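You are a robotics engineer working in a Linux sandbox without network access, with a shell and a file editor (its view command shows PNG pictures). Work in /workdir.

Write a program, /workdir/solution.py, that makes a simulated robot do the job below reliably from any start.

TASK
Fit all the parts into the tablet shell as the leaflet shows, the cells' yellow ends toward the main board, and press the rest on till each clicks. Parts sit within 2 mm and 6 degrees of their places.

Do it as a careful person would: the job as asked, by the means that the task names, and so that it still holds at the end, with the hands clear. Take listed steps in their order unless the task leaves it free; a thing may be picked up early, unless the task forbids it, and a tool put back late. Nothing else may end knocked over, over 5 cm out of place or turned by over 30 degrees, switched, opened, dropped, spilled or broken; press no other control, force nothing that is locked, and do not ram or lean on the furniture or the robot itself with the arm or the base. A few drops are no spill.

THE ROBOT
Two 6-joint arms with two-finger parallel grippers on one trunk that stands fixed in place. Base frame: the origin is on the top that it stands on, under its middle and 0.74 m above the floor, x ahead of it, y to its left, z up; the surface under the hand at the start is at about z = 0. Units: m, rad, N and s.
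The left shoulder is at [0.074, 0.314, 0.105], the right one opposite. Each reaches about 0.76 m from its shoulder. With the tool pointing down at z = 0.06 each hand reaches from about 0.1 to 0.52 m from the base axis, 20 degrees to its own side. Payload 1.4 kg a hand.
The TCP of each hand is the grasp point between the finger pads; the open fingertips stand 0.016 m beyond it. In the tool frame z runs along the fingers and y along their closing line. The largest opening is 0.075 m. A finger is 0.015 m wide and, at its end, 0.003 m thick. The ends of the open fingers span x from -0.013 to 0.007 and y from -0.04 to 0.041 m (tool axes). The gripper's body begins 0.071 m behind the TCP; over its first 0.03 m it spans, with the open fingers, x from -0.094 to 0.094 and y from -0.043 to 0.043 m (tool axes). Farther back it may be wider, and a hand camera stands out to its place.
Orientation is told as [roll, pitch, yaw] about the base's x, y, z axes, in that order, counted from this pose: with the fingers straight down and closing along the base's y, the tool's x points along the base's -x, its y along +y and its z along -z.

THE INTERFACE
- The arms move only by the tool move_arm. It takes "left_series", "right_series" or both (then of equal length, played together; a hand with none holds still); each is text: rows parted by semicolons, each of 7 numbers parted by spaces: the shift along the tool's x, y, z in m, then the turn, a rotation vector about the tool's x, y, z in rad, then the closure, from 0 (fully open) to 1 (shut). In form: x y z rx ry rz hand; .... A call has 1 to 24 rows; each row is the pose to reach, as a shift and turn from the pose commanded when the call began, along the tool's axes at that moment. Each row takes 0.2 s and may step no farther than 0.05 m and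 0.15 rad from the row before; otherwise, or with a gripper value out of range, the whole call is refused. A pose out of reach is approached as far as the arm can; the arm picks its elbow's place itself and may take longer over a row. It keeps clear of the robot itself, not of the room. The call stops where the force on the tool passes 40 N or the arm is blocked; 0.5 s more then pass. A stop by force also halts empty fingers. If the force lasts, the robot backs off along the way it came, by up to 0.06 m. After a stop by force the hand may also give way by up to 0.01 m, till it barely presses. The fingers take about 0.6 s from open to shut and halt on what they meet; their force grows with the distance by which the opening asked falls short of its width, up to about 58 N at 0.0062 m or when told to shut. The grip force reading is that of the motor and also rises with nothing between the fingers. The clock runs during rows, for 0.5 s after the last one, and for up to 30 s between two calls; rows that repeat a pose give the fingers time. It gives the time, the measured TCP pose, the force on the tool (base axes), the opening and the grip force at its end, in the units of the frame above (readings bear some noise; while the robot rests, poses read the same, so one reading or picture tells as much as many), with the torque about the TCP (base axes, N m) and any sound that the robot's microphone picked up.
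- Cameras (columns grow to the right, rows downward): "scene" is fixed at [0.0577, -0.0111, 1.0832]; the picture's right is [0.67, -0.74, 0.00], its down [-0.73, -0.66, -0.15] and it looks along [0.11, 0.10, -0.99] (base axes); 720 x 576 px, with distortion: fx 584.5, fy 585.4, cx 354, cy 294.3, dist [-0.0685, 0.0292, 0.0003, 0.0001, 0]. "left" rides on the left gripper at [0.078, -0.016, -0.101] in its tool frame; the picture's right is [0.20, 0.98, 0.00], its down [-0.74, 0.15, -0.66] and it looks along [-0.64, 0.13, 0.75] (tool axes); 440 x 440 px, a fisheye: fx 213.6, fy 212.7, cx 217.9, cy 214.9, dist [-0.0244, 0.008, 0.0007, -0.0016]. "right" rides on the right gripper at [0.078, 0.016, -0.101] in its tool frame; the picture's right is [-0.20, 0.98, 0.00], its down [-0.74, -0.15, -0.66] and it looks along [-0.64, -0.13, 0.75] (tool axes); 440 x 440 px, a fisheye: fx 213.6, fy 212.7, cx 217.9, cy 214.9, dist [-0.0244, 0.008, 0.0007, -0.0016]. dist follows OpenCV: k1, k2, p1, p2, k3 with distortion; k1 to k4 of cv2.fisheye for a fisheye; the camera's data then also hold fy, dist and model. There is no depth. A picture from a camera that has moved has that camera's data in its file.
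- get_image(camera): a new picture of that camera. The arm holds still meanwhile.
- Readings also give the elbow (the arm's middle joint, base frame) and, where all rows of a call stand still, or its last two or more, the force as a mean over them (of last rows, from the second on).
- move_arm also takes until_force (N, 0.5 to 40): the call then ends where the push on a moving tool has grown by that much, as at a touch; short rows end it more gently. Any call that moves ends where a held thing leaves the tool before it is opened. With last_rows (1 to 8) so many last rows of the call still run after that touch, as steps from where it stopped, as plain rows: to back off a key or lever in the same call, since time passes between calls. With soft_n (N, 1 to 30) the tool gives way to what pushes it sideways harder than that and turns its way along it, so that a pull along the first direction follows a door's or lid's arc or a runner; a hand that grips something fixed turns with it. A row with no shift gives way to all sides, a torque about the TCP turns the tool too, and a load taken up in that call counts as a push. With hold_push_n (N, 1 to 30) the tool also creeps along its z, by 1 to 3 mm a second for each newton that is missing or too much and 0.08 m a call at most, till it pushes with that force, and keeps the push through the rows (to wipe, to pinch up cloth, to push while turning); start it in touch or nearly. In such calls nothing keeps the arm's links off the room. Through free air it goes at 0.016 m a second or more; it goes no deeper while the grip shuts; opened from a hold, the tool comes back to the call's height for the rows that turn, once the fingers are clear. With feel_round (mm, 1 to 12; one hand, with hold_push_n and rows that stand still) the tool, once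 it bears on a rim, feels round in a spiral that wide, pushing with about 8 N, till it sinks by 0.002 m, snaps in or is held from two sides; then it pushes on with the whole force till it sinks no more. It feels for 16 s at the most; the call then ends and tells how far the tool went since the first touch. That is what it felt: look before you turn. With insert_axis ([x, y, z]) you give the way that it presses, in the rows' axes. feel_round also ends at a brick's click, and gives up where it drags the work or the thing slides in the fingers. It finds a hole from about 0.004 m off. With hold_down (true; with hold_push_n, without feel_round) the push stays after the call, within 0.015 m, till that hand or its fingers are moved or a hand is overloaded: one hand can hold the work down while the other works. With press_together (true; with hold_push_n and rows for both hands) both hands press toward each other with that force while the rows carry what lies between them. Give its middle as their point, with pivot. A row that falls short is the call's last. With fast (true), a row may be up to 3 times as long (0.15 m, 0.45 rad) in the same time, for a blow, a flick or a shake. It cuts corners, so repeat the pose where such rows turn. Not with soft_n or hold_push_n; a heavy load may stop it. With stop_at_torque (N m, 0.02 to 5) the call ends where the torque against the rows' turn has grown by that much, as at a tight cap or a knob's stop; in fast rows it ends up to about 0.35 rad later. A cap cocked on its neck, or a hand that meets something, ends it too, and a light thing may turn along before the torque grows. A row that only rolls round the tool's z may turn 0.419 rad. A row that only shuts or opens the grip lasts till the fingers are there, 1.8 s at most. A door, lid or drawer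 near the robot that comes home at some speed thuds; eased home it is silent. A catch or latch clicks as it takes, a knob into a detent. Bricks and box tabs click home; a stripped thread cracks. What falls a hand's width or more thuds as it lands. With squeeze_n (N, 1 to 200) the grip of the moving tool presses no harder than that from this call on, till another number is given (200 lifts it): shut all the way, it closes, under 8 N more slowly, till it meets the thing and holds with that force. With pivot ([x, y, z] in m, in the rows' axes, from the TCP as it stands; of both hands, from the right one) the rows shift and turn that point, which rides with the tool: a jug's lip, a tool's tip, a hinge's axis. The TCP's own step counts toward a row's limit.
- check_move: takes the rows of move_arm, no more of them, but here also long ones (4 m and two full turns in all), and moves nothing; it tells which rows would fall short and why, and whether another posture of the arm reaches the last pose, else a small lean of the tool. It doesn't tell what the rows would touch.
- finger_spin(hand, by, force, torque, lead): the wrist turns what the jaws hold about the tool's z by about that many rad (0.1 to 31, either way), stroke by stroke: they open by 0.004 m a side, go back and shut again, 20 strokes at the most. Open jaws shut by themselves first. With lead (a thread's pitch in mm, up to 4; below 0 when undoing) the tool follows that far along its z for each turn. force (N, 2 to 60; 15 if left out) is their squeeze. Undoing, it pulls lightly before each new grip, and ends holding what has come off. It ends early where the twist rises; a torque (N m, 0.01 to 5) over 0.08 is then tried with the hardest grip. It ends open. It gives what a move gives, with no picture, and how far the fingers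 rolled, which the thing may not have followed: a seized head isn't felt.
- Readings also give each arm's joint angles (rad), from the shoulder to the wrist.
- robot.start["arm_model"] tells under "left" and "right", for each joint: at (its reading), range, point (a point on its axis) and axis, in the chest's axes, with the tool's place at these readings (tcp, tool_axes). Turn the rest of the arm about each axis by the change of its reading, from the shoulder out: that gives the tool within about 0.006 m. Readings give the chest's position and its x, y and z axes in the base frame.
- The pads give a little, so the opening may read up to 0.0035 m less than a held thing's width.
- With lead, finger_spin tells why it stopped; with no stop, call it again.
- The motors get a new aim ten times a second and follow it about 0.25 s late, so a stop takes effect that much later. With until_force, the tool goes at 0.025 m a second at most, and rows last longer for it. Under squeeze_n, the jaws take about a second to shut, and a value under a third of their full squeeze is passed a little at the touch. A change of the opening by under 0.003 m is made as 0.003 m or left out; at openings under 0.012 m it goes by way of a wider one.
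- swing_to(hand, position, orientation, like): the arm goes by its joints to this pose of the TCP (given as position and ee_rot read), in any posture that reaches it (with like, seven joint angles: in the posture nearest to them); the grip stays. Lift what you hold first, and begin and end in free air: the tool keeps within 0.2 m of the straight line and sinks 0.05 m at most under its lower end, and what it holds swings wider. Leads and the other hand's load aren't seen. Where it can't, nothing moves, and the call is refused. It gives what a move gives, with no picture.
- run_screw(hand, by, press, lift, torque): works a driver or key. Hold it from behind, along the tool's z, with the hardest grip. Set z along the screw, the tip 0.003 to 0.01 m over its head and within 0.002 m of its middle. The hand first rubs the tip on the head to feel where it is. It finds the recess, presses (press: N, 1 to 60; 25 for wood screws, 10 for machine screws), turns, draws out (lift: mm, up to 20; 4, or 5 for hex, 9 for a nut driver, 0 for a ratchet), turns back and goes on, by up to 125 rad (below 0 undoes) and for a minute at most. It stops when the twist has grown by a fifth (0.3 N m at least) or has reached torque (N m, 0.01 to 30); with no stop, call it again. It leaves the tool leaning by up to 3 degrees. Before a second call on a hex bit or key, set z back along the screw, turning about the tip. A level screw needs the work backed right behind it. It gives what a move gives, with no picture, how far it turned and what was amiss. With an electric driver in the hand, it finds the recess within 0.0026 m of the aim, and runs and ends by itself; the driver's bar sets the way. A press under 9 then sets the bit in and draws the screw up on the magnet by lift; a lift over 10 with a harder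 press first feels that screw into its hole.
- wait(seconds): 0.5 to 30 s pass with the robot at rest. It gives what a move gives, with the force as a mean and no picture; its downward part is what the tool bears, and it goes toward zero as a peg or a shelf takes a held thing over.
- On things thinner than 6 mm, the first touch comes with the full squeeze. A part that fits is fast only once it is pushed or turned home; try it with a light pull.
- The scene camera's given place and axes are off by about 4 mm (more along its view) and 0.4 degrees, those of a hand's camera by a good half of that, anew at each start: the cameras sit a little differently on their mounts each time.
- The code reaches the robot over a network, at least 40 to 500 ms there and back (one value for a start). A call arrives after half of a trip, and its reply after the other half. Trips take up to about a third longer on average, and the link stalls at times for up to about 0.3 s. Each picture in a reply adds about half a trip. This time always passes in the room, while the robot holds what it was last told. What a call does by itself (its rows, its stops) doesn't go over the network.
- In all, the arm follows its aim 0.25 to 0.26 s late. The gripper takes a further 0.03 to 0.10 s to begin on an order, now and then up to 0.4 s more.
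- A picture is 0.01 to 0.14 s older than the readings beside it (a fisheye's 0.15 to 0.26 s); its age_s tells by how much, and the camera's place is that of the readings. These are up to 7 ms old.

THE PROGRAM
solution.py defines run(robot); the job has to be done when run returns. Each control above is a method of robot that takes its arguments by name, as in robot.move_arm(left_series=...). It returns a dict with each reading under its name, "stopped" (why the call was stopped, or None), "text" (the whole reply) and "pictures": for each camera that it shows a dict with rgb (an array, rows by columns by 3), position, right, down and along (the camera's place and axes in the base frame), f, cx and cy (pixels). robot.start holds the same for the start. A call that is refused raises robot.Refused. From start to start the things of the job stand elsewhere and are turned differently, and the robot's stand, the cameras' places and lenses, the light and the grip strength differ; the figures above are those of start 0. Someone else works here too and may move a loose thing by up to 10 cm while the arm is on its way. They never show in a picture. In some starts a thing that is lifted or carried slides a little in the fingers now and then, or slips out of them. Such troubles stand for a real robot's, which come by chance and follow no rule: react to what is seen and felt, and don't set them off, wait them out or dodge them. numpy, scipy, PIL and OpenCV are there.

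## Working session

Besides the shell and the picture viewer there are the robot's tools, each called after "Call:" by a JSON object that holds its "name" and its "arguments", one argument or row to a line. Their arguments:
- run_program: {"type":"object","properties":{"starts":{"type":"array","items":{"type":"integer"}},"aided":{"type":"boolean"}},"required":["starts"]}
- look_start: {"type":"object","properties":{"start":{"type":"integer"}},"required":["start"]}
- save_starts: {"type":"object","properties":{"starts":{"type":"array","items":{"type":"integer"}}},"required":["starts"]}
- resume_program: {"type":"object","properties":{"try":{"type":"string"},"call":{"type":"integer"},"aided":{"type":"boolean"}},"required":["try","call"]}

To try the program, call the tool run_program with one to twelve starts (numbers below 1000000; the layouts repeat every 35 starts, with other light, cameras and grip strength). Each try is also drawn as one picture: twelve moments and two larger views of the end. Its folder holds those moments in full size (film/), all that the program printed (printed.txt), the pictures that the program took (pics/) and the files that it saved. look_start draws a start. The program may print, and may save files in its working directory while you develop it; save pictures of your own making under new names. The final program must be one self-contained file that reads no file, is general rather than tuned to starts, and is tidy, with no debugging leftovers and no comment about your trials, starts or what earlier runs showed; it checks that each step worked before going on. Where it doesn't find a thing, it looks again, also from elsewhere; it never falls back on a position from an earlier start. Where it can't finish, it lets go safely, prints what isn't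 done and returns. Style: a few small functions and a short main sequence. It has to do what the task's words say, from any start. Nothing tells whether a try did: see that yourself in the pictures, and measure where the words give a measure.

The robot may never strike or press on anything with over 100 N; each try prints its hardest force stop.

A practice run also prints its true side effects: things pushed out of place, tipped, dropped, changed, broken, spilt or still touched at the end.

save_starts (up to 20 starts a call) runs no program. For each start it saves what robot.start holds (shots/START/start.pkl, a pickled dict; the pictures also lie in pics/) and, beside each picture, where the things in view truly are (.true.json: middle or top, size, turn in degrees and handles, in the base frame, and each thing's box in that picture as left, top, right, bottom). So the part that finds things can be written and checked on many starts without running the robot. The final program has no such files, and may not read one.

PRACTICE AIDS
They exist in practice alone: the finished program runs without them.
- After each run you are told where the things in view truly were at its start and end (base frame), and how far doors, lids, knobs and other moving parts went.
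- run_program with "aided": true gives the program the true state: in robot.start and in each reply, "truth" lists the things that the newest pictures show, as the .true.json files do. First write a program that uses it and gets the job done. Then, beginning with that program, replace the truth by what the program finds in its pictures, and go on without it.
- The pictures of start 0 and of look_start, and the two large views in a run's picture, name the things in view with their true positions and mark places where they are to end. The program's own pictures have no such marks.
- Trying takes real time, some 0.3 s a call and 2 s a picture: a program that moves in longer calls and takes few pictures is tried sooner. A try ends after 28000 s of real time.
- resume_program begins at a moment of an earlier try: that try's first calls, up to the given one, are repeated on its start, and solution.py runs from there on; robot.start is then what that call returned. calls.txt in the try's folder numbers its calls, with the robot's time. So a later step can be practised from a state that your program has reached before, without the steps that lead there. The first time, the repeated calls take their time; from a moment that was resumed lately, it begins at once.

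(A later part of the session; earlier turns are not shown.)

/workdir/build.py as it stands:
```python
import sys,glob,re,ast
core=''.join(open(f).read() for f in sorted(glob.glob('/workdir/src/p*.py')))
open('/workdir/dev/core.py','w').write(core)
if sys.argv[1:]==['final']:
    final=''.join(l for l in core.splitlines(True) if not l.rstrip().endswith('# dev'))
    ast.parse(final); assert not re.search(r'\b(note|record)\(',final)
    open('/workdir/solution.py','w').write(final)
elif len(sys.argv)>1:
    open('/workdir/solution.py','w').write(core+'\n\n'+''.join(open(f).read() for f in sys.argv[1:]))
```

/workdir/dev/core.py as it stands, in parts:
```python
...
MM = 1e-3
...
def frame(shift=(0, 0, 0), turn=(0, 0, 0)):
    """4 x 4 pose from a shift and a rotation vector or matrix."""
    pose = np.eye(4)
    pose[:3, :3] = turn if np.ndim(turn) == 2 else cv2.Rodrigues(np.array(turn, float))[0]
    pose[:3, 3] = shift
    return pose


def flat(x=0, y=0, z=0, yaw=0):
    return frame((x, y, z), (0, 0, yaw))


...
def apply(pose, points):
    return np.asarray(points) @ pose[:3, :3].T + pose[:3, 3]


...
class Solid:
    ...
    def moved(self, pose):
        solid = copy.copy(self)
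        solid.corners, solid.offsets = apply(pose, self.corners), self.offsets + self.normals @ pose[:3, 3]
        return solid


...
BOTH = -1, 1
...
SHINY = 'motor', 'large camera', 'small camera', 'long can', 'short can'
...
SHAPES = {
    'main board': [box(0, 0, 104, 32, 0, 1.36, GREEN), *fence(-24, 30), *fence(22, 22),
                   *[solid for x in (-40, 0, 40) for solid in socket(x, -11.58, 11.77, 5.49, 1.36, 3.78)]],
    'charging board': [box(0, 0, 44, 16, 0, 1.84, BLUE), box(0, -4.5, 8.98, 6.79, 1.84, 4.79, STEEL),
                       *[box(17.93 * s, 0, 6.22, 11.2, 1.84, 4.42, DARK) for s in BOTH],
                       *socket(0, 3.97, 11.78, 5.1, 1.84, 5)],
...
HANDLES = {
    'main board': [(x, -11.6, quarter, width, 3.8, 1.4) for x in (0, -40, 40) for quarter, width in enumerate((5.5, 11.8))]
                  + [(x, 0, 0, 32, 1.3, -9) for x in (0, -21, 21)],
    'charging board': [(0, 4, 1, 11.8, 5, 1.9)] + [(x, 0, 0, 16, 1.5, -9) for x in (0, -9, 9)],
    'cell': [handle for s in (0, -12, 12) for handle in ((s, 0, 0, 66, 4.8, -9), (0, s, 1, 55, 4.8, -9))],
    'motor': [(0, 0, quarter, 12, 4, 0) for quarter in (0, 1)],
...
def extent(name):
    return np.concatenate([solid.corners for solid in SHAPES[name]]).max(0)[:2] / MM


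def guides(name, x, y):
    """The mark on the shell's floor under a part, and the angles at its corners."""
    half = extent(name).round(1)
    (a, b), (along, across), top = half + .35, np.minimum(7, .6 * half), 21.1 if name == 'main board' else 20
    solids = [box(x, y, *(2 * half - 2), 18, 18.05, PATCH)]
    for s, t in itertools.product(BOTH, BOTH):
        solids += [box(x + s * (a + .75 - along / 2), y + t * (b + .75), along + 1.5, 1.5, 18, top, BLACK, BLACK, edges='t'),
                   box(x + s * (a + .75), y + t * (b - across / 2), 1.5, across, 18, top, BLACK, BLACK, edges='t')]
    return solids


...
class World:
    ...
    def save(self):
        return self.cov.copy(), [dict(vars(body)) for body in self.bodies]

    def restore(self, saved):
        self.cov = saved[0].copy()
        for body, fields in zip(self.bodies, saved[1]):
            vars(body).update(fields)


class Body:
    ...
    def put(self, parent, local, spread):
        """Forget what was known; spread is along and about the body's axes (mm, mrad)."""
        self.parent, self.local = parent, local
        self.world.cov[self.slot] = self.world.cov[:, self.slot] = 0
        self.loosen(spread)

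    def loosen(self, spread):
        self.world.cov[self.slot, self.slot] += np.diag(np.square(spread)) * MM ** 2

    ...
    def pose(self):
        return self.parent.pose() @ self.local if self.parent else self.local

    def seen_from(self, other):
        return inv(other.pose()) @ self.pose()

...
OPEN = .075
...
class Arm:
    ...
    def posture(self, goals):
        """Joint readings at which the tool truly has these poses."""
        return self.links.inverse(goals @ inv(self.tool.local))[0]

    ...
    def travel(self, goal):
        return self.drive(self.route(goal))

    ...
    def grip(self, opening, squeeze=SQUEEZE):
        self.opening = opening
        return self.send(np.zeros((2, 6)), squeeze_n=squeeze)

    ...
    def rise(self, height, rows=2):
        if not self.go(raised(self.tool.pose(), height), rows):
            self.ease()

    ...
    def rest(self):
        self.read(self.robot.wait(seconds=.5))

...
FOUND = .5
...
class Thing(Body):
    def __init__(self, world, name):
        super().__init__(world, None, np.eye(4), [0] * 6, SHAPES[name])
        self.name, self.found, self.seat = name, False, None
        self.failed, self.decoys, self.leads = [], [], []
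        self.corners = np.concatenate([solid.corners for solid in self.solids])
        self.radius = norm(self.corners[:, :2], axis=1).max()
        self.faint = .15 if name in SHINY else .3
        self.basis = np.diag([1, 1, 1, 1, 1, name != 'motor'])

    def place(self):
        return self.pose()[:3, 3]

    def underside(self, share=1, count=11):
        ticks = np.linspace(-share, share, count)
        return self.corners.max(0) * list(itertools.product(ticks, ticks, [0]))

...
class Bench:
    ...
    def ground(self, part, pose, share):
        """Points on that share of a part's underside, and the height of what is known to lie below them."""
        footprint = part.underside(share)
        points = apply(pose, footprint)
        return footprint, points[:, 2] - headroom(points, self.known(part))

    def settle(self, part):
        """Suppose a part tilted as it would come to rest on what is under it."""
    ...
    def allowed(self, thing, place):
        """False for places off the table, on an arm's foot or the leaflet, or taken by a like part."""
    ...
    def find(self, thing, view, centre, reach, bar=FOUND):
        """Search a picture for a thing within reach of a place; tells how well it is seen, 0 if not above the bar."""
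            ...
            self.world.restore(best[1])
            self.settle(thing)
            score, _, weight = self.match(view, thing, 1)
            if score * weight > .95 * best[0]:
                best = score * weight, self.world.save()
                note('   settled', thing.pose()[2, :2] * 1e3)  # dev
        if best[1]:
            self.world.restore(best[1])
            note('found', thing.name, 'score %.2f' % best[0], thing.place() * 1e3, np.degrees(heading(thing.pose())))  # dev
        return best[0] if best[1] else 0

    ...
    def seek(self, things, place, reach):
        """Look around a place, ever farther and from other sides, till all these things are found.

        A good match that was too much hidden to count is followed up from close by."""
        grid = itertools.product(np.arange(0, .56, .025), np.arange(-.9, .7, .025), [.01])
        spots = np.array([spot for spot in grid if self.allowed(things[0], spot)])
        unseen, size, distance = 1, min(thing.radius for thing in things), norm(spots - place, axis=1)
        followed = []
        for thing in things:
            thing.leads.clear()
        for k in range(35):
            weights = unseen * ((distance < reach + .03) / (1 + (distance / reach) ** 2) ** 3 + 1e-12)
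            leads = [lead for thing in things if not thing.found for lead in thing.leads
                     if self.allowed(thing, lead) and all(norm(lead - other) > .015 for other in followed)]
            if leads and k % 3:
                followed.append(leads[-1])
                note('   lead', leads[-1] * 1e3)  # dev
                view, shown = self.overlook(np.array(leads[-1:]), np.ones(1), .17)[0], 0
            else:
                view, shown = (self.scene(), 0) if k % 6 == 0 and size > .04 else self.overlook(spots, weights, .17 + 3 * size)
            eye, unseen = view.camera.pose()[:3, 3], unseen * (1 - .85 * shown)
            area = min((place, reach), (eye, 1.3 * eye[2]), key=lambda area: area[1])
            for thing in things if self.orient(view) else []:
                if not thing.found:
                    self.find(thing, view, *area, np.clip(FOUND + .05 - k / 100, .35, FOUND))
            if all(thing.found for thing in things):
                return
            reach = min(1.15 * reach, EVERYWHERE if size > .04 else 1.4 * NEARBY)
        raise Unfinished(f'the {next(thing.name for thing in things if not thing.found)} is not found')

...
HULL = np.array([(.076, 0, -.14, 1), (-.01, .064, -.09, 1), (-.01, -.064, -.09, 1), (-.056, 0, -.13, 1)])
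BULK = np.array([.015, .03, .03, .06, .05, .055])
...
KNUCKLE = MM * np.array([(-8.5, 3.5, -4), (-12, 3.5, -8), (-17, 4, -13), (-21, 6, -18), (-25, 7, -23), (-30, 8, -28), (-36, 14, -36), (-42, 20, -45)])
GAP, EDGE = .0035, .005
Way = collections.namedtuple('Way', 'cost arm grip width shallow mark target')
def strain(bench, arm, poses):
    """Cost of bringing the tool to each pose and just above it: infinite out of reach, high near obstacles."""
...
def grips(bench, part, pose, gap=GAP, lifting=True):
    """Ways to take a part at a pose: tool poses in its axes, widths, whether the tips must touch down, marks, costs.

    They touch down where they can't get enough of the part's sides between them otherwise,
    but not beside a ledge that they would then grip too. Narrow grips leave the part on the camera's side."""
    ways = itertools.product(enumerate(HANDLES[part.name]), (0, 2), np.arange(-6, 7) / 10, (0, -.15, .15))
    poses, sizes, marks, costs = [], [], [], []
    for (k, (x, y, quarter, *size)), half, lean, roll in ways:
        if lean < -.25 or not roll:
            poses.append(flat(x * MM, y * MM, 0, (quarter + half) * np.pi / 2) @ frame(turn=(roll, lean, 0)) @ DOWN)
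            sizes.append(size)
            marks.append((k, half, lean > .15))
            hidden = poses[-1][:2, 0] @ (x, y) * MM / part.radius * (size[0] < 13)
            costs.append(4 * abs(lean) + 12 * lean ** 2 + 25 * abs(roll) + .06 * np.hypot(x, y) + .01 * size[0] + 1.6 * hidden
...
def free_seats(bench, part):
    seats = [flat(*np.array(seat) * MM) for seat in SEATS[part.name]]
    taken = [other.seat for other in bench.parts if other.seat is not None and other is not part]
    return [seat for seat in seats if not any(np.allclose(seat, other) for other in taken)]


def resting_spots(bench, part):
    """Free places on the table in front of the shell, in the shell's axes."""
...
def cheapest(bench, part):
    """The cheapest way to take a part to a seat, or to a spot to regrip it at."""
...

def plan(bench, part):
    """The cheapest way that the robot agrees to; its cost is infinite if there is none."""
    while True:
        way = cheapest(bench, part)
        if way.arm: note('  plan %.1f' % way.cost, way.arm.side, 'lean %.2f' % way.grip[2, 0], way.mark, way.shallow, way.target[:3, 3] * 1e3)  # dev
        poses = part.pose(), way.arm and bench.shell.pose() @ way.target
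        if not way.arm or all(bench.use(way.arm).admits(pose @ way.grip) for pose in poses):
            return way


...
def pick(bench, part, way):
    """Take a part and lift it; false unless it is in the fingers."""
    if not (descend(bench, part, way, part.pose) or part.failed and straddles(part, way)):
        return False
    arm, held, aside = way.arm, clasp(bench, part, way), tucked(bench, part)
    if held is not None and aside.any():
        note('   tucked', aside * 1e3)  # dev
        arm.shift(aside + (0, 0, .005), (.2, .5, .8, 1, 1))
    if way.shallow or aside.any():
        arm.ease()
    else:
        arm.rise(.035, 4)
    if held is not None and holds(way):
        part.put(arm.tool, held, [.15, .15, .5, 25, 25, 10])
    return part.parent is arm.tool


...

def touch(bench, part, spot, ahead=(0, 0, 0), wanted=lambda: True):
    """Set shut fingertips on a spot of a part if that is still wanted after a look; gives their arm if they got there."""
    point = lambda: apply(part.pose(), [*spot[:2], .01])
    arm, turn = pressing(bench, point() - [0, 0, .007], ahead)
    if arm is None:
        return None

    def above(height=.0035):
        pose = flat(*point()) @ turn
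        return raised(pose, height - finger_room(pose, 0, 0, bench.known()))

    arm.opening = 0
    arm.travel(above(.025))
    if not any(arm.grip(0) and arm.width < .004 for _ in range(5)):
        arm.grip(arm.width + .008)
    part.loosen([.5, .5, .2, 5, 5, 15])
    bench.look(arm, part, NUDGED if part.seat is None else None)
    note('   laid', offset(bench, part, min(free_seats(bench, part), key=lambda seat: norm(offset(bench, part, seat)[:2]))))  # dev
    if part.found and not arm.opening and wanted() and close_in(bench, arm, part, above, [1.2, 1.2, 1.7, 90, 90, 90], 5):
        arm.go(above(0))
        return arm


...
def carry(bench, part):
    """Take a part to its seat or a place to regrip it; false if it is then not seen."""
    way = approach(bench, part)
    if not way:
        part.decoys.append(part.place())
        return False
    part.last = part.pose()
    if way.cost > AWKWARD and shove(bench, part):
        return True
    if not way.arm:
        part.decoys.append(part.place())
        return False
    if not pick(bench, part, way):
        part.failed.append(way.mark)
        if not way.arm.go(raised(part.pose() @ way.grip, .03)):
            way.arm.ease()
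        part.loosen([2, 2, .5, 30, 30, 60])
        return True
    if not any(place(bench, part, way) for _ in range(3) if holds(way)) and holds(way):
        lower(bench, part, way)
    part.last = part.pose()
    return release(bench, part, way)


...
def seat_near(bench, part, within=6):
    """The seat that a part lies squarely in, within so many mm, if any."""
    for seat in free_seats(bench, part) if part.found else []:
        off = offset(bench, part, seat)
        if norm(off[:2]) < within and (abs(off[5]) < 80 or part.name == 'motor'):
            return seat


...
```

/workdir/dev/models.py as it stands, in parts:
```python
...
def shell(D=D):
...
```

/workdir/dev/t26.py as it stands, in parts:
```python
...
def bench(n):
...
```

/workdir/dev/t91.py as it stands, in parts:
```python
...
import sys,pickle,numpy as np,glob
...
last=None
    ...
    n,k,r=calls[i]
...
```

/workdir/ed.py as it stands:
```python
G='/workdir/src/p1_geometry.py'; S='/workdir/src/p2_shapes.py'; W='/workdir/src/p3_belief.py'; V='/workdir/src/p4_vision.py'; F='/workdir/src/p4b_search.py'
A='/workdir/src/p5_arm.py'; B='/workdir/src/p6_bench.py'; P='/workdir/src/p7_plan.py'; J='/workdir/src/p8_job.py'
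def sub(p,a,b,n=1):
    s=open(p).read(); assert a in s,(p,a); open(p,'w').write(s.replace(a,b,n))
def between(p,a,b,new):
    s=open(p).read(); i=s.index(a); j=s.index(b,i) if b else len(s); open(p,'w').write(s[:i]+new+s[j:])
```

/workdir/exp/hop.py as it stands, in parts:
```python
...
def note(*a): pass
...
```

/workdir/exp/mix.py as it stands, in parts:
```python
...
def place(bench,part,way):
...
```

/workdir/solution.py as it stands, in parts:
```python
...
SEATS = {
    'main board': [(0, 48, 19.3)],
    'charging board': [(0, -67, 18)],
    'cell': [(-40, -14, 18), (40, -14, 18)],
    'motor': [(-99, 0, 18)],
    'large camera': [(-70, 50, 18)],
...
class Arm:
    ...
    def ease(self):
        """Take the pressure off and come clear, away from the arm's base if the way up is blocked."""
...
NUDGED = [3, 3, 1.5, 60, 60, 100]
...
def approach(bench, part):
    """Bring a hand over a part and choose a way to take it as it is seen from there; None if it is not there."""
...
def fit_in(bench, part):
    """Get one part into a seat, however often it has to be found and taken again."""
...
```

View /workdir/v/a.png

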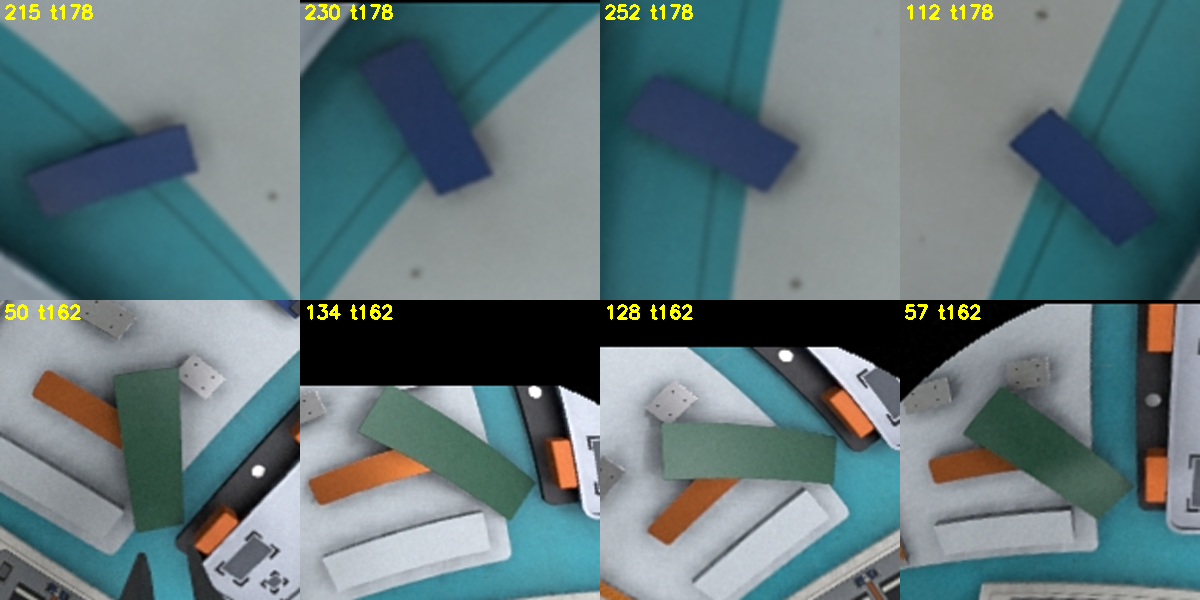

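```bash
cd /workdir && cp -r src bak/src_ctx15b
cat > /tmp/e3.py <<'EOF'
from ed import *
sub(G,'''        solid.corners, solid.offsets = apply(pose, self.corners), self.offsets + self.normals @ pose[:3, 3]
''','''        solid.corners, solid.edges = apply(pose, self.corners), apply(pose, self.edges)
        solid.offsets = self.offsets + self.normals @ pose[:3, 3]
''')
sub(S,'''def guides(name, x, y):''','''def back_shape(name):
    """The plain back of a part that lies on its face, and where it can be gripped."""
    body, top, (x, y) = SHAPES[name][0], max(solid.offsets[0] for solid in SHAPES[name]), extent(name)
    handles = [(s * x, 0, 0, 2 * y, top / MM, -9) for s in (0, -.4, .4)] + [(0, 0, 1, 2 * x, top / MM, -9)] * int(x < 30)
    return [body.moved(flat(z=top - body.offsets[0]))], handles


def guides(name, x, y):''')
sub(S,"SHINY = ","TUMBLING = 'main board', 'charging board', 'cell', 'motor', 'large camera', 'small camera'\nSHINY = ")
sub(B,'''        self.name, self.found, self.seat = name, False, None
''','''        self.name, self.found, self.lifted, self.seat = name, False, False, None
''')
sub(B,'''        self.faint = .15 if name in SHINY else .3
        self.basis = np.diag([1, 1, 1, 1, 1, name != 'motor'])
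''','''        self.basis = np.diag([1, 1, 1, 1, 1, name != 'motor'])
        self.turn(False)

    def turn(self, overturned):
        """Suppose that it lies on its face, or as it should."""
        self.overturned, self.faint = overturned, .6 if overturned else .15 if self.name in SHINY else .3
        self.solids, self.handles = back_shape(self.name) if overturned else (SHAPES[self.name], HANDLES.get(self.name))
''')
sub(B,'''                if not thing.found:
                    self.find(thing, view, *area, np.clip(FOUND + .05 - k / 100, .35, FOUND))
''','''                for overturned in (False, True)[:1 + (k > 2 and thing.lifted and thing.name in TUMBLING)]:
                    if not thing.found:
                        thing.turn(overturned)
                        self.find(thing, view, *area, np.clip(FOUND + .05 - k / 100, .35, FOUND) + .2 * overturned)
''')
sub(B,"note('found', thing.name,","note('found', thing.name, 'BACK' * thing.overturned,")
sub(P,"enumerate(HANDLES[part.name])","enumerate(part.handles)")
sub(P,'''def plan(bench, part):
    """The cheapest way that the robot agrees to; its cost is infinite if there is none."""
    while True:
        way = cheapest(bench, part)
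''','''def righting(bench, part):
    """The cheapest way to take a part that lies on its face and tip it past the upright, as low as the hand allows."""
    poses, widths, shallow, marks, costs = grips(bench, part, part.pose())
    here, ways = part.seen_from(bench.shell)[:2, 3], [Way(np.inf, *[None] * 6)]
    spots = np.array([flat(*here, 0, yaw) for yaw in np.arange(8) * np.pi / 4] + resting_spots(bench, part))
    for arm, side in itertools.product(bench.arms, BOTH):
        tipped = poses @ frame(turn=(0, side * TIPPING, 0))
        tipped[:, :3, 3] = np.outer(.035 + (BULK[:4] - tipped[:, 2, :3] @ HULL[:, :3].T).max(1), (0, 0, 1))
        pick = costs + strain(bench, arm, part.pose() @ poses) + 110 * (tipped[:, 2, 3] - .1)
        for k in np.argsort(pick)[:4]:
            total = pick[k] + strain(bench, arm, bench.shell.pose() @ spots @ tipped[k]) + 4 * (np.arange(len(spots)) < 8)
            target = spots[total.argmin()] @ tipped[k] @ inv(poses[k])
            ways.append(Way(total.min(), arm, poses[k], widths[k], shallow[k], marks[k], target))
    return min(ways, key=lambda way: way.cost)


def plan(bench, part):
    """The cheapest way that the robot agrees to; its cost is infinite if there is none."""
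    while True:
        way = righting(bench, part) if part.overturned else cheapest(bench, part)
''')
sub(P,"GAP, EDGE = .0035, .005","GAP, EDGE, TIPPING = .0035, .005, 1.95")
sub(J,'''        part.put(arm.tool, held, [.15, .15, .5, 25, 25, 10])
''','''        part.put(arm.tool, held, [.15, .15, .5, 25, 25, 10])
        part.lifted = True
''')
sub(J,'''def touch(bench, part, spot''','''def tip_over(bench, part, way):
    """Turn the held part more than half way over above its target and let it topple the rest."""
    way.arm.rise(.05)
    way.arm.travel(bench.shell.pose() @ way.target @ way.grip)
    note('   tipped', part.place() * 1e3, part.pose()[2, 2], way.arm.links.angles)  # dev
    part.last = flat(*part.place()[:2])
    way.arm.grip(min(OPEN, way.width + .02))


def touch(bench, part, spot''')
sub(J,'''        part.loosen([2, 2, .5, 30, 30, 60])
        return True
''','''        part.loosen([2, 2, .5, 30, 30, 60])
        return True
    if part.overturned:
        tip_over(bench, part, way)
        return False
''')
sub(J,"free_seats(bench, part) if part.found else []:","free_seats(bench, part) if part.found and not part.overturned else []:")
EOF
PYTHONPATH=. python3 /tmp/e3.py && cat exp/mix.py | head -40; cat dev/t26.py | head -50
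```

```text
KEEP=dict(place=place,fasten=fasten)
LO={'cell': [[0.043, 0.109], [-0.379, 0.01], [-0.43, -0.023], [0.032, -0.169], [-0.349, 0.222], [-0.015, -0.145], [-0.342, 0.203], [-0.022, -0.206], [-0.364, 0.119], [-0.148, -0.239], [-0.373, 0.072], [-0.281, 0.171], [-0.398, 0.021], [-0.062, -0.252], [-0.029, 0.111], [-0.077, -0.098], [-0.427, -0.018], [-0.299, -0.226], [-0.227, -0.138], [-0.043, 0.11], [-0.364, -0.193], [0.063, -0.152], [-0.387, 0.118], [-0.289, 0.067], [-0.056, 0.128], [-0.299, 0.206], [-0.293, -0.156], [-0.134, -0.143], [-0.392, 0.004], [-0.286, -0.116], [-0.144, -0.099], [-0.442, -0.005], [-0.291, -0.228], [-0.371, 0.141], [-0.337, -0.097], [0.042, 0.116], [-0.014, 0.117], [-0.048, -0.135], [-0.336, 0.155], [-0.311, -0.191], [-0.464, -0.017], [-0.093, -0.106], [-0.173, -0.189], [-0.38, 0.088], [-0.346, 0.087], [-0.101, 0.113], [-0.111, 0.115], [0.025, 0.13], [-0.043, -0.164], [-0.295, 0.172], [-0.062, 0.134], [-0.356, 0.066], [0.046, 0.11], [-0.368, 0.053], [-0.225, 0.109], [-0.315, 0.225], [-0.052, -0.183], [-0.355, 0.15], [-0.436, -0.029], [-0.074, -0.17], [-0.312, -0.168], [-0.201, -0.172], [0.002, -0.118], [-0.309, 0.165], [-0.388, -0.182], [-0.304, 0.18], [-0.451, -0.067], [-0.372, -0.159], [-0.277, 0.073]], 'main board': [[0.333, -0.154], [0.212, -0.138], [0.113, -0.146], [0.01, 0.127], [0.363, -0.154], [0.201, -0.176], [0.044, -0.154], [0.281, 0.046], [0.45, -0.027], [-0.007, -0.205], [0.398, 0.001], [0.233, -0.159], [0.254, -0.164], [0.359, 0.103], [0.087, -0.165], [0.369, 0.026], [0.115, -0.106], [0.344, -0.18], [0.092, -0.173], [0.05, -0.21], [0.423, -0.131], [0.275, -0.002], [0.203, -0.169], [0.218, -0.149], [0.114, -0.174], [0.412, 0.056], [0.162, 0.02], [0.446, -0.051], [0.4, -0.038], [0.344, -0.053], [0.151, -0.167], [0.332, -0.022], [0.189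, -0.261], [0.377, -0.146], [0.424, 0.091]]}
class Shim:
    def __init__(s,robot,start): s.robot=robot; s.start=start
    def __getattr__(s,n): return getattr(s.robot,n)
def sample(bench,part,arm):
    S=bench.shell.pose()
    for k in range(600):
        if part.name=='main board' and RNG.random()<.6: T=bench.trays[1].pose()@flat(*RNG.uniform((-.1,-.13),(.11,.13)),0,RNG.uniform(-3.14,3.14))
        else: T=S@flat(*np.array(LO[part.name][RNG.integers(len(LO[part.name]))])+RNG.normal(0,.025,2),0,RNG.uniform(-3.14,3.14))
        T=flat(*T[:2,3],0,heading(T)); c=apply(T,part.underside(1.05)); l=apply(inv(S),c)
        if ((abs(l[:,0])<.14)&(abs(l[:,1])<.084)).any() or norm(c[:,:2],axis=1).min()<.06 or ((l[:,1]>.175)&(l[:,0]>-.25)&(l[:,0]<.31)).any(): continue
        if any((abs(c[:,:2]-a.links.base[:2])<FOOT).all(1).any() for a in bench.arms) or (l[:,0]>.5).any() or ((l[:,0]<-.41)&(l[:,1]>.13)).any() or (l[:,0]<-.5).any(): continue
        tall=[q for q in bench.parts if q is not part and (q.name in STREWN or q.parent is bench.trays[0] or part.name=='cell')]
        if (headroom(c+(0,0,.05),tall,.002)<.049).any() or norm(T[:2,3]-part.place()[:2])<.05: continue
        h=bench.ground(part,T,1)[1].max()
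        g=raised(T,h+.025)@inv(part.local)
        if strain(bench,arm,np.array([g,raised(g,-.022)])).max()<4+k/60 and arm.admits(g): return g
def place(bench,part,way):
    arm=way.arm; g=sample(bench,part,arm)
    if g is None: note('   no spot')
    elif not arm.travel(g) or not holds(way): return False
    bench.look(arm,part,slid(part)); lower(bench,part,way); part.moved=True
    note('   DONE put',part.name,part.seen_from(bench.shell)[:3,3]*1e3)
    return True
def fasten(bench,part,heard): return getattr(part,'moved',False)
def job(robot):
    global RNG
    RNG=np.random.default_rng(int(abs(robot.start['pictures']['scene']['position'][0])*1e7)+SEED); start=robot.start; home=None
    for cycle in range(CYCLES):
        note('CYCLE',cycle)
        bench=Bench(Shim(robot,start)); home=home or [a.links.angles.copy() for a in bench.arms]
        try:
            bench.survey()
            if cycle==CYCLES-1:
                globals().update(KEEP); assemble(bench); break
            for part in sorted([p for p in bench.parts if p.name in STREWN],key=lambda p:(p.name=='cell',-p.place()[2])): fit_in(bench,part)
        except Unfinished as t:
            note('FAIL',t); print('FAIL',cycle,t); break
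        for arm,q in zip(bench.arms,home):
from layouts import *
import core,sys
core.note=print; core.record=lambda *a:0
def bench(n):
    class R: start=pickle.load(open(f'/workdir/shots/{n}/start.pkl','rb'))
    B=Bench(R); L=layout(n)
    if n==2: L['shell']=flat(.312,-.11,0,-np.pi/2)
    for th in [B.shell]+B.trays:
        T=L.get(NEW.get(th.name,th.name))
        if T is None: T=flat(.25,L['shell'][1,3]+(.29 if th.name=='left tray' else -.29),0,-np.pi/2)
        B.lay(th,T,None)
    loose=list(L['loose'])
    for p in B.parts:
        if not p.parent:
            c=[l for l in loose if l[0]==NEW.get(p.name,p.name)]
            if c:
                loose=[l for l in loose if l is not c[0]]; T=c[0][1].copy(); T[2,3]=max(0,T[2,3]); p.put(None,T,[0]*6); p.found=True
    return B
if __name__=='__main__':
  for n in eval(sys.argv[1]):
    B=bench(n); out=[]; t=time.process_time()
    for name in core.SEATS:
        for part in [p for p in B.parts if p.name==name and p.found]:
            s=''.join(x[:2] for x in name.split())+':'
            for it in range(3):
                cost,arm,grip,width,sh,mark,target=cheapest(B,part)
                if cost==np.inf: s+='INF'; break
                lean=np.arccos(-grip[2,2])
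                s+='%s%.0f%s'%(arm.side[0].upper(),cost,'h%d'%mark[0]*(name=='main board')+'s'*int(sh))+('/%.1f'%lean if lean>.01 else '')
                part.put(B.shell,target,[0]*6)
                if target[2,3]: part.seat=target; break
                s+='>'
            out.append(s)
    print(n,'%.0fs'%(time.process_time()-t),' '.join(out),flush=True)
```

```bash
cd /workdir && python3 build.py exp/main.py && cd dev && cat > t133.py <<'EOF'
from t26 import *
rng=np.random.default_rng(1)
for n in eval(sys.argv[1]):
    B=bench(n); out=[]; t=time.process_time()
    for name in ['main board','charging board','cell','motor']*2:
        p=[q for q in B.parts if q.name==name][0]; sv=B.world.save()
        while True:
            T=B.shell.pose()@flat(*rng.uniform((-.35,-.2),(.35,.1)),0,rng.uniform(-3,3))
            if B.allowed(p,T[:3,3]) and B.ground(p,T,1.3)[1].max()<.006: break
        p.found=True; p.turn(True); p.put(None,T,[0]*6); B.settle(p)
        w=righting(B,p)
        if w.arm:
            g=B.shell.pose()@w.target@w.grip; q=w.arm.posture(g)
            out.append('%s:%s%.1f l%.1f h%.0f%s%s'%(name[:2],w.arm.side[0],w.cost,w.grip[2,0],g[2,3]*1e3,'s'*int(w.shallow),' HERE'*int(norm(g[:2,3]-T[:2,3])<.002)))
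        else: out.append(name[:2]+':INF')
        B.world.restore(sv)
    print(n,'%.0fs'%(time.process_time()-t),' | '.join(out),flush=True)
print(w.arm.links.limits.round(2),q.round(2))
EOF
OMP_NUM_THREADS=1 python3 t133.py "[0,1,3,5,8,14,19,24]"
```

```text
0 5s ma:l6.7 l0.5 h109s | ch:l6.4 l0.5 h109 | ce:r6.6 l0.5 h109 | mo:l6.9 l0.3 h137 | ma:l6.5 l0.6 h93s | ch:l6.1 l0.5 h109 | ce:r6.5 l0.5 h109 | mo:l5.8 l0.6 h93
1 4s ma:l6.5 l0.6 h93s | ch:r6.1 l0.5 h109 | ce:l8.1 l0.6 h93 | mo:r5.7 l0.5 h109 | ma:l6.3 l0.6 h93 | ch:l6.4 l0.5 h109 | ce:r7.1 l0.6 h93 | mo:l6.1 l0.5 h109
3 4s ma:l6.7 l0.6 h93s | ch:r6.1 l0.5 h109 | ce:l6.6 l0.6 h93 | mo:r6.1 l0.5 h109 | ma:l6.7 l0.6 h93s | ch:l6.2 l0.6 h93 | ce:l6.7 l0.6 h93 | mo:l6.4 l0.5 h109
5 4s ma:l9.6 l0.2 h150s | ch:r7.0 l0.6 h93 | ce:r9.8 l0.6 h93 | mo:r8.3 l0.6 h93 | ma:r8.0 l0.6 h93s | ch:r7.0 l0.6 h93s | ce:r10.5 l0.5 h109s HERE | mo:r7.2 l0.5 h109s
8 4s ma:r7.4 l0.6 h93s | ch:l7.0 l0.6 h93 | ce:l6.5 l0.5 h109 | mo:r6.2 l0.6 h93 | ma:l6.5 l0.5 h109s | ch:l6.1 l0.5 h109 | ce:l6.5 l0.5 h109 | mo:l5.7 l0.5 h109
14 4s ma:l12.9 l0.1 h162s | ch:l10.1 l0.5 h109 HERE | ce:INF | mo:r10.4 l0.5 h109s HERE | ma:l10.3 l0.2 h150s | ch:r10.5 l0.3 h137 HERE | ce:INF | mo:l9.7 l0.5 h109 HERE
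19 4s ma:r12.3 l0.5 h109s | ch:r6.9 l0.6 h93s | ce:r10.6 l0.5 h109 HERE | mo:r10.2 l-0.6 h121 | ma:r7.7 l0.6 h93 | ch:r7.2 l0.6 h93 | ce:r12.3 l0.4 h123 HERE | mo:r7.1 l0.5 h109
24 4s ma:l7.7 l0.6 h93 | ch:l14.5 l-0.6 h121s HERE | ce:l7.6 l0.6 h93 | mo:r5.9 l0.4 h123 | ma:l8.0 l0.6 h93s | ch:INF | ce:l7.7 l0.6 h93 | mo:l5.8 l0.6 h93
[[-2.58 -1.54  0.25 -1.54  0.03 -2.06]
 [ 3.02  2.06  3.05  1.54  3.11  2.06]] [ 0.73  0.35  1.88  1.16  0.23 -1.83]
```

```bash
cd /workdir && cat > exp/flip.py <<'EOF'
CHEAP=cheapest
def upset(bench,part):
    global cheapest
    cheapest=righting
    try:
        for k in range(3):
            note('PART',part.name,90+k)
            way=approach(bench,part)
            if not way or not way.arm: return
            if pick(bench,part,way):
                tip_over(bench,part,way); part.found=False; part.put(None,part.last,NUDGED); return
            part.failed.append(way.mark); way.arm.ease(); part.loosen([2,2,.5,30,30,60])
    finally: cheapest=CHEAP; part.failed=[]
def assemble(bench):
    todo=sorted(bench.parts,key=lambda part:(list(SEATS).index(part.name),-part.place()[2]))[:7]
    for part in todo:
        upset(bench,part)
        try: fit_in(bench,part)
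        except Unfinished as t: note('FAIL',t); print('FAIL',t); part.found=False
EOF
python3 build.py exp/main.py exp/flip.py && grep -n "def assemble" solution.py
```

```text
1825:def assemble(bench):
1880:def assemble(bench):
```

Call:
{"name": "run_program", "arguments": {
  "starts": [378,379,380,382],
  "aided": true
}}

```text
start 378: the program did not end by itself; ended at 17879 s after 16468 calls; force stops 1, the hardest at 49 N; side effects: none; picture: runs/054_start378/film.png
truly, at the start (base frame, m): battery cell middle [0.537, 0.305, 0.002], turned 12.0 degrees; battery cell middle [0.129, 0.042, 0.002], turned 71.0 degrees; main board middle [0.274, -0.41, 0.002], turned 128.0 degrees; short ribbon middle [0.221, -0.273, 0.013], turned -92.0 degrees; short ribbon middle [0.219, -0.317, 0.013], turned -92.0 degrees; speaker box middle [0.221, 0.336, 0.015], turned -69.0 degrees; speaker box middle [0.237, 0.295, 0.015], turned -69.0 degrees; speaker box middle [0.252, 0.254, 0.015], turned -69.0 degrees; speaker box middle [0.268, 0.213, 0.015], turned -69.0 degrees; large camera middle [0.179, 0.25, 0.015], turned -69.0 degrees; small camera middle [0.197, 0.203, 0.015], turned -69.0 degrees; vibration motor middle [0.161, 0.296, 0.014], turned -69.0 degrees; charging board middle [0.223, -0.207, 0.014], turned 88.0 degrees; long ribbon middle [0.354, -0.327, 0.013], turned -92.0 degrees; long shield can middle [0.289, -0.263, 0.013], turned -92.0 degrees; short shield can middle [0.291, -0.203, 0.013], turned -92.0 degrees
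truly, at the end (base frame, m): battery cell middle [0.301, 0.03, 0.02], turned -90.0 degrees; battery cell middle [0.17, 0.004, 0.002], turned -13.0 degrees; main board middle [0.363, -0.01, 0.021], turned -90.0 degrees; short ribbon middle [0.221, -0.273, 0.013], turned -92.0 degrees; short ribbon middle [0.219, -0.317, 0.013], turned -92.0 degrees; speaker box middle [0.221, 0.336, 0.015], turned -69.0 degrees; speaker box middle [0.237, 0.295, 0.015], turned -69.0 degrees; speaker box middle [0.252, 0.254, 0.015], turned -69.0 degrees; speaker box middle [0.268, 0.213, 0.015], turned -69.0 degrees; large camera middle [0.186, -0.153, 0.003], turned 104.0 degrees; small camera middle [0.197, 0.203, 0.015], turned -69.0 degrees; vibration motor middle [0.154, 0.285, 0.011], turned -64.0 degrees; charging board middle [0.248, -0.01, 0.02], turned -91.0 degrees; long ribbon middle [0.354, -0.327, 0.013], turned -92.0 degrees; long shield can middle [0.289, -0.263, 0.013], turned -92.0 degrees; short shield can middle [0.291, -0.203, 0.013], turned -92.0 degrees
FAIL the cell is not found
FAIL the motor is not found

start 379: the program ran to its end; ended at 5050 s after 3240 calls; force stops 1, the hardest at 55 N; side effects: none; picture: runs/054_start379/film.png
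truly, at the start (base frame, m): battery cell middle [0.462, 0.245, 0.009], turned 96.0 degrees; battery cell middle [0.283, 0.326, 0.006], turned 77.0 degrees; main board middle [0.259, -0.454, 0.013], turned -175.0 degrees; short ribbon middle [0.193, -0.375, 0.013], turned -105.0 degrees; short ribbon middle [0.182, -0.418, 0.013], turned -105.0 degrees; speaker box middle [0.328, 0.216, 0.015], turned -88.0 degrees; speaker box middle [0.33, 0.172, 0.015], turned -88.0 degrees; speaker box middle [0.331, 0.128, 0.015], turned -88.0 degrees; speaker box middle [0.332, 0.084, 0.015], turned -88.0 degrees; large camera middle [0.26, 0.148, 0.015], turned -88.0 degrees; vibration motor middle [0.259, 0.198, 0.014], turned -88.0 degrees; charging board middle [0.21, -0.312, 0.014], turned 75.0 degrees; long ribbon middle [0.311, -0.458, 0.014], turned -105.0 degrees; long shield can middle [0.262, -0.38, 0.013], turned -105.0 degrees; short shield can middle [0.278, -0.322, 0.013], turned -105.0 degrees; copper heat spreader middle [0.318, -0.364, 0.013], turned -105.0 degrees
truly, at the end (base frame, m): 
FAIL the cell is not found
FAIL the motor does not stay in its seat

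start 380: the program ran to its end; ended at 1257 s after 824 calls; force stops 1, the hardest at 55 N; side effects: none; picture: runs/054_start380/film.png
truly, at the start (base frame, m): battery cell middle [0.142, 0.164, 0.002], turned 6.0 degrees; battery cell middle [0.144, 0.402, 0.006], turned -171.0 degrees; main board middle [0.145, -0.061, 0.005], turned -168.0 degrees; short ribbon middle [0.201, -0.169, 0.013], turned -94.0 degrees; short ribbon middle [0.198, -0.213, 0.013], turned -94.0 degrees; speaker box middle [0.253, 0.438, 0.015], turned -73.0 degrees; speaker box middle [0.266, 0.396, 0.015], turned -73.0 degrees; speaker box middle [0.279, 0.354, 0.015], turned -73.0 degrees; speaker box middle [0.292, 0.312, 0.015], turned -73.0 degrees; large camera middle [0.206, 0.355, 0.015], turned -73.0 degrees; small camera middle [0.22, 0.307, 0.015], turned -73.0 degrees; vibration motor middle [0.191, 0.403, 0.014], turned -73.0 degrees; charging board middle [0.206, -0.103, 0.014], turned 86.0 degrees; long ribbon middle [0.332, -0.227, 0.013], turned -94.0 degrees; long shield can middle [0.27, -0.161, 0.013], turned -94.0 degrees; short shield can middle [0.274, -0.101, 0.013], turned -94.0 degrees
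truly, at the end (base frame, m): battery cell middle [0.301, 0.05, 0.02], turned -90.0 degrees; battery cell middle [0.301, 0.13, 0.02], turned -90.0 degrees; main board middle [0.363, 0.09, 0.021], turned -90.0 degrees; short ribbon middle [0.201, -0.169, 0.013], turned -94.0 degrees; short ribbon middle [0.198, -0.213, 0.013], turned -94.0 degrees; speaker box middle [0.253, 0.438, 0.015], turned -73.0 degrees; speaker box middle [0.266, 0.396, 0.015], turned -73.0 degrees; speaker box middle [0.279, 0.354, 0.015], turned -73.0 degrees; speaker box middle [0.292, 0.312, 0.015], turned -73.0 degrees; large camera middle [0.186, -0.061, 0.007], turned -90.0 degrees; small camera middle [0.365, 0.02, 0.02], turned 0.0 degrees; vibration motor middle [0.203, 0.201, 0.006], turned 156.0 degrees; charging board middle [0.248, 0.09, 0.02], turned -90.0 degrees; long ribbon middle [0.332, -0.227, 0.013], turned -94.0 degrees; long shield can middle [0.27, -0.161, 0.013], turned -94.0 degrees; short shield can middle [0.275, -0.101, 0.013], turned -94.0 degrees
FAIL the motor is not found
FAIL the large camera does not stay in its seat

start 382: the program did not end by itself; ended at 16512 s after 29505 calls; force stops 1, the hardest at 40 N; side effects: none; picture: runs/054_start382/film.png
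truly, at the start (base frame, m): battery cell middle [0.473, -0.105, 0.002], turned 154.0 degrees; battery cell middle [0.126, -0.026, 0.005], turned 161.0 degrees; main board middle [0.047, -0.603, 0.002], turned -97.0 degrees; short ribbon middle [0.269, -0.676, 0.013], turned -93.0 degrees; short ribbon middle [0.267, -0.72, 0.013], turned -93.0 degrees; speaker box middle [0.246, -0.056, 0.015], turned -100.0 degrees; speaker box middle [0.238, -0.099, 0.015], turned -100.0 degrees; speaker box middle [0.231, -0.143, 0.015], turned -100.0 degrees; speaker box middle [0.224, -0.186, 0.015], turned -100.0 degrees; large camera middle [0.166, -0.109, 0.015], turned -100.0 degrees; small camera middle [0.157, -0.158, 0.015], turned -100.0 degrees; vibration motor middle [0.174, -0.06, 0.014], turned -100.0 degrees; charging board middle [0.273, -0.61, 0.014], turned 87.0 degrees; long ribbon middle [0.402, -0.731, 0.013], turned -93.0 degrees; long shield can middle [0.338, -0.667, 0.013], turned -93.0 degrees; short shield can middle [0.341, -0.607, 0.013], turned -93.0 degrees
truly, at the end (base frame, m):
```

```bash
cd /workdir
ls -la runs/054_start378 runs/054_start382 | head -30; for s in 378 382; do echo $s; grep -v '^ *\.' runs/054_start$s/log.txt | tail -4 | cut -c1-260; done; pgrep -af python | head
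```

```text
runs/054_start378:
total 6356
drwxr-xr-x   4 agent agent    4096 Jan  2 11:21 .
drwxr-xr-x 190 agent agent    4096 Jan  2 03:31 ..
-rw-r--r--   1 agent agent  421015 Jan  1  1970 calls.txt
drwxr-xr-x   2 agent agent    4096 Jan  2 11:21 film
-rw-r--r--   1 agent agent 1114334 Jan  1  1970 film.png
-rw-r--r--   1 agent agent 4821638 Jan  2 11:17 log.txt
drwxr-xr-x   2 agent agent   20480 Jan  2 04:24 pics
-rw-r--r--   1 agent agent      55 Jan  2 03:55 printed.txt
-rw-r--r--   1 agent agent   97280 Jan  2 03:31 solution.py

runs/054_start382:
total 6104
drwxr-xr-x   4 agent agent    4096 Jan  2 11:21 .
drwxr-xr-x 190 agent agent    4096 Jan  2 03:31 ..
-rw-r--r--   1 agent agent  762312 Jan  1  1970 calls.txt
drwxr-xr-x   2 agent agent    4096 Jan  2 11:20 film
-rw-r--r--   1 agent agent  886047 Jan  1  1970 film.png
-rw-r--r--   1 agent agent 4465467 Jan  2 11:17 log.txt
drwxr-xr-x   2 agent agent   12288 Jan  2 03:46 pics
-rw-r--r--   1 agent agent       0 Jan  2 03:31 printed.txt
-rw-r--r--   1 agent agent   97280 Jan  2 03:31 solution.py
378
16467 2580    ! check_move ["right hand would fall short: row 8, 9, 10, 11, 12, 13, 14, 15, 16, 17 (row 8: the arm would meet the robot's body; short by 0.01 m and 0.017 rad; no clear posture reaches the last pose from here)"]
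16467 2580   plan 25.1 right lean 0.48 (0, 2, np.True_) False [-120. -127.    0.]
16468 2580    ! check_move ["right hand would fall short: row 8, 9, 10, 11, 12, 13, 14, 15, 16, 17 (row 8: the arm would meet the robot's body; short by 0.01 m and 0.017 rad; no clear posture reaches the last pose from here)"]
16468 2580   plan 25.1 right lean 0.48 (0, 2, np.True_) False [-120. -127.    0.]
382
29503  625    ! check_move ["right hand would fall short: row 4, 5, 6, 7, 8, 9, 10, 11 (row 4: the arm would meet the robot's body; short by 0.022 m and 0.332 rad; another posture of the arm reaches the last pose)"]
29503  625   plan 18.3 right lean 0.48 (3, 2, np.True_) False [  80.68 -173.59  109.8 ]
29505  625    ! check_move ["right hand would fall short: row 4, 5, 6, 7, 8, 9, 10, 11 (row 4: the arm would meet the robot's body; short by 0.022 m and 0.332 rad; another posture of the arm reaches the last pose)"]
29505  625   plan 18.3 right lean 0.48 (3, 2, np.True_) False [  80.68 -173.59  109.8 ]
```

```bash
cd /workdir && grep -n "while " src/*.py | cut -c1-120; for s in 378 379 380 382; do echo "== $s"; grep -E "PART|found |tipped|DONE|FAIL|passed its limit" runs/054_start$s/log.txt | awk '{ if ($3=="PART") {n=$4 ($5~/[a-z]/?$5:""); k=$NF; if(k==90) printf "\n%s: ", n; else if (k<90 && k<6) printf "#%s ", k} else if ($3=="found") {if (c[n]++<6) printf "%s(%s) ", ($0~/BACK/?"BACK":"up"), substr($0,index($0,"score")+6,4)} else if ($3=="tipped") printf "TIP@%s ", $1; else if ($3=="DONE") printf "DONE "; else if ($3=="FAIL") printf "FAIL "; else printf "FORCE@%s ", $1 }' | cut -c1-260; echo; done
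```

```text
src/p5_arm.py:151:        while True:
src/p7_plan.py:82:    while True:
src/p7_plan.py:166:    while True:
src/p8_job.py:54:    """Close the fingers; tells where the part sits between them, seen while it still lies at its known
== 378
up(0.92) up(0.87) up(0.86) up(0.84) up(0.78) up(0.93) 
mainboard: #0 DONE 
chargingboard: FORCE@136 TIP@137 #0 up(0.81) #1 DONE 
cell: TIP@230 #0 BACK(0.70) #1 BACK(0.56) #2 FAIL 
cell: #0 #1 DONE 
motor: #0 FAIL 
largecamera: TIP@696 #0 up(0.63) #1 BACK(0.78) #2 up(0.78) #3 up(0.54) #4 up(0.54) #5 up(0.52) 

== 379
up(0.88) up(0.89) up(0.76) up(0.56) up(0.69) up(0.56) 
mainboard: TIP@62 #0 up(0.65) #1 DONE 
chargingboard: FORCE@126 TIP@127 #0 up(0.87) #1 #2 DONE 
cell: TIP@219 #0 up(0.52) #1 BACK(0.71) #2 BACK(0.56) #3 BACK(0.56) #4 FAIL 
cell: TIP@586 #0 up(0.55) #1 DONE 
motor: TIP@643 #0 up(0.68) #1 #2 up(0.40) #3 BACK(0.64) #4 BACK(0.62) #5 up(0.47) up(0.47) FAIL 
largecamera: TIP@3091 #0 up(0.86) #1 DONE 
smallcamera: TIP@3156 #0 up(0.91) #1 #2 DONE 

== 380
up(0.94) up(0.83) up(0.90) up(0.80) up(0.92) up(0.76) 
mainboard: TIP@67 #0 BACK(0.81) #1 BACK(0.97) #2 TIP@119 up(0.95) #3 DONE 
chargingboard: TIP@189 #0 up(0.83) #1 DONE 
cell: TIP@251 #0 up(0.76) #1 DONE 
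cell: TIP@312 #0 up(0.82) #1 DONE 
motor: TIP@365 #0 FAIL 
largecamera: TIP@495 #0 up(0.55) #1 #2 #3 #4 #5 FAIL 
smallcamera: FORCE@775 TIP@776 #0 up(0.82) #1 DONE 

== 382
up(0.65) up(0.91) up(0.83) up(0.82) up(0.92) up(0.71) 
mainboard: #0 up(0.87) #1 DONE 
chargingboard: TIP@162 #0 up(0.89) #1 DONE 
cell: TIP@221 #0 BACK(0.75) #1 up(0.37) #2 FORCE@328 BACK(0.61) #3 
```

```bash
cd /workdir/dev && ls ../runs/054_start379/log.pkl ../runs/054_start380/log.pkl; for n in "main board" "charging board" "battery cell" "vibration motor" "large camera" "small camera"; do for s in 379 380; do echo "$s $n: $(python3 t91.py 054 $s 0 4000 "$n" | python3 -c "
import sys,re
last=None;o=[]
for l in sys.stdin:
    t=tuple(30*round(int(x)/30) for x in re.findall(r', (\d+)\)',l))
    if t!=last: o.append(l.split()[0]+':'+'/'.join(map(str,t)))
    last=t
print(' '.join(o[:16]))")"; done; done
```

```text
../runs/054_start379/log.pkl
../runs/054_start380/log.pkl
379 main board: 0: 1:30 61:120 63:0 689: 703:0 708: 738:0 958: 969:0 1007: 1018:0 1441: 1442:0 1625: 1653:0
380 main board: 0:0 66:90 67:120 68:180 118:90 119:60 120:0
379 charging board: 0: 1:0 126:30 128:0 344: 352:0 384: 385:0 415: 426:0 588: 591:0 628: 647:0 689: 703:0
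380 charging board: 0:0 182:30 188:60 189:90 190:0
379 battery cell: 0: 1:0/0 218:90/0 219:120/0 220:180/0 270:0 271:180/0 334:0 344:180/0 372:0 375:180/0 384:0 405:180/0 427:0 440:180/0 451:0
380 battery cell: 0:0/0 32:0 69:0/0 250:0/60 252:0/30 268:0/0 311:120/0 313:0/0
379 vibration motor: 0: 1:0 642:90 643:120 644:180 689: 703:180 708: 738:180 958: 969:180 1007: 1018:180 1441: 1442:180 1625:
380 vibration motor: 0:90 1:0 92: 105:0 125: 214:0 218: 222:0 364:90
379 large camera: 0: 1:0 689: 703:0 708: 738:0 958: 969:0 1007: 1018:0 1441: 1442:0 1625: 1653:0 1788: 1812:0
380 large camera: 0:150 1:0 318: 352:0 384: 387:0 406: 410:0 417: 425:0 435: 438:0 444: 447:0 453: 456:0
379 small camera: 0: 10:0 689: 703:0 708: 738:0 958: 969:0 1007: 1018:0 1441: 1442:0 1625: 1653:0 1788: 1812:0
380 small camera: 0:0 611: 614:0 618: 635:0 677: 680:0 682: 701:0 742: 765:0 775:30 777:0
```

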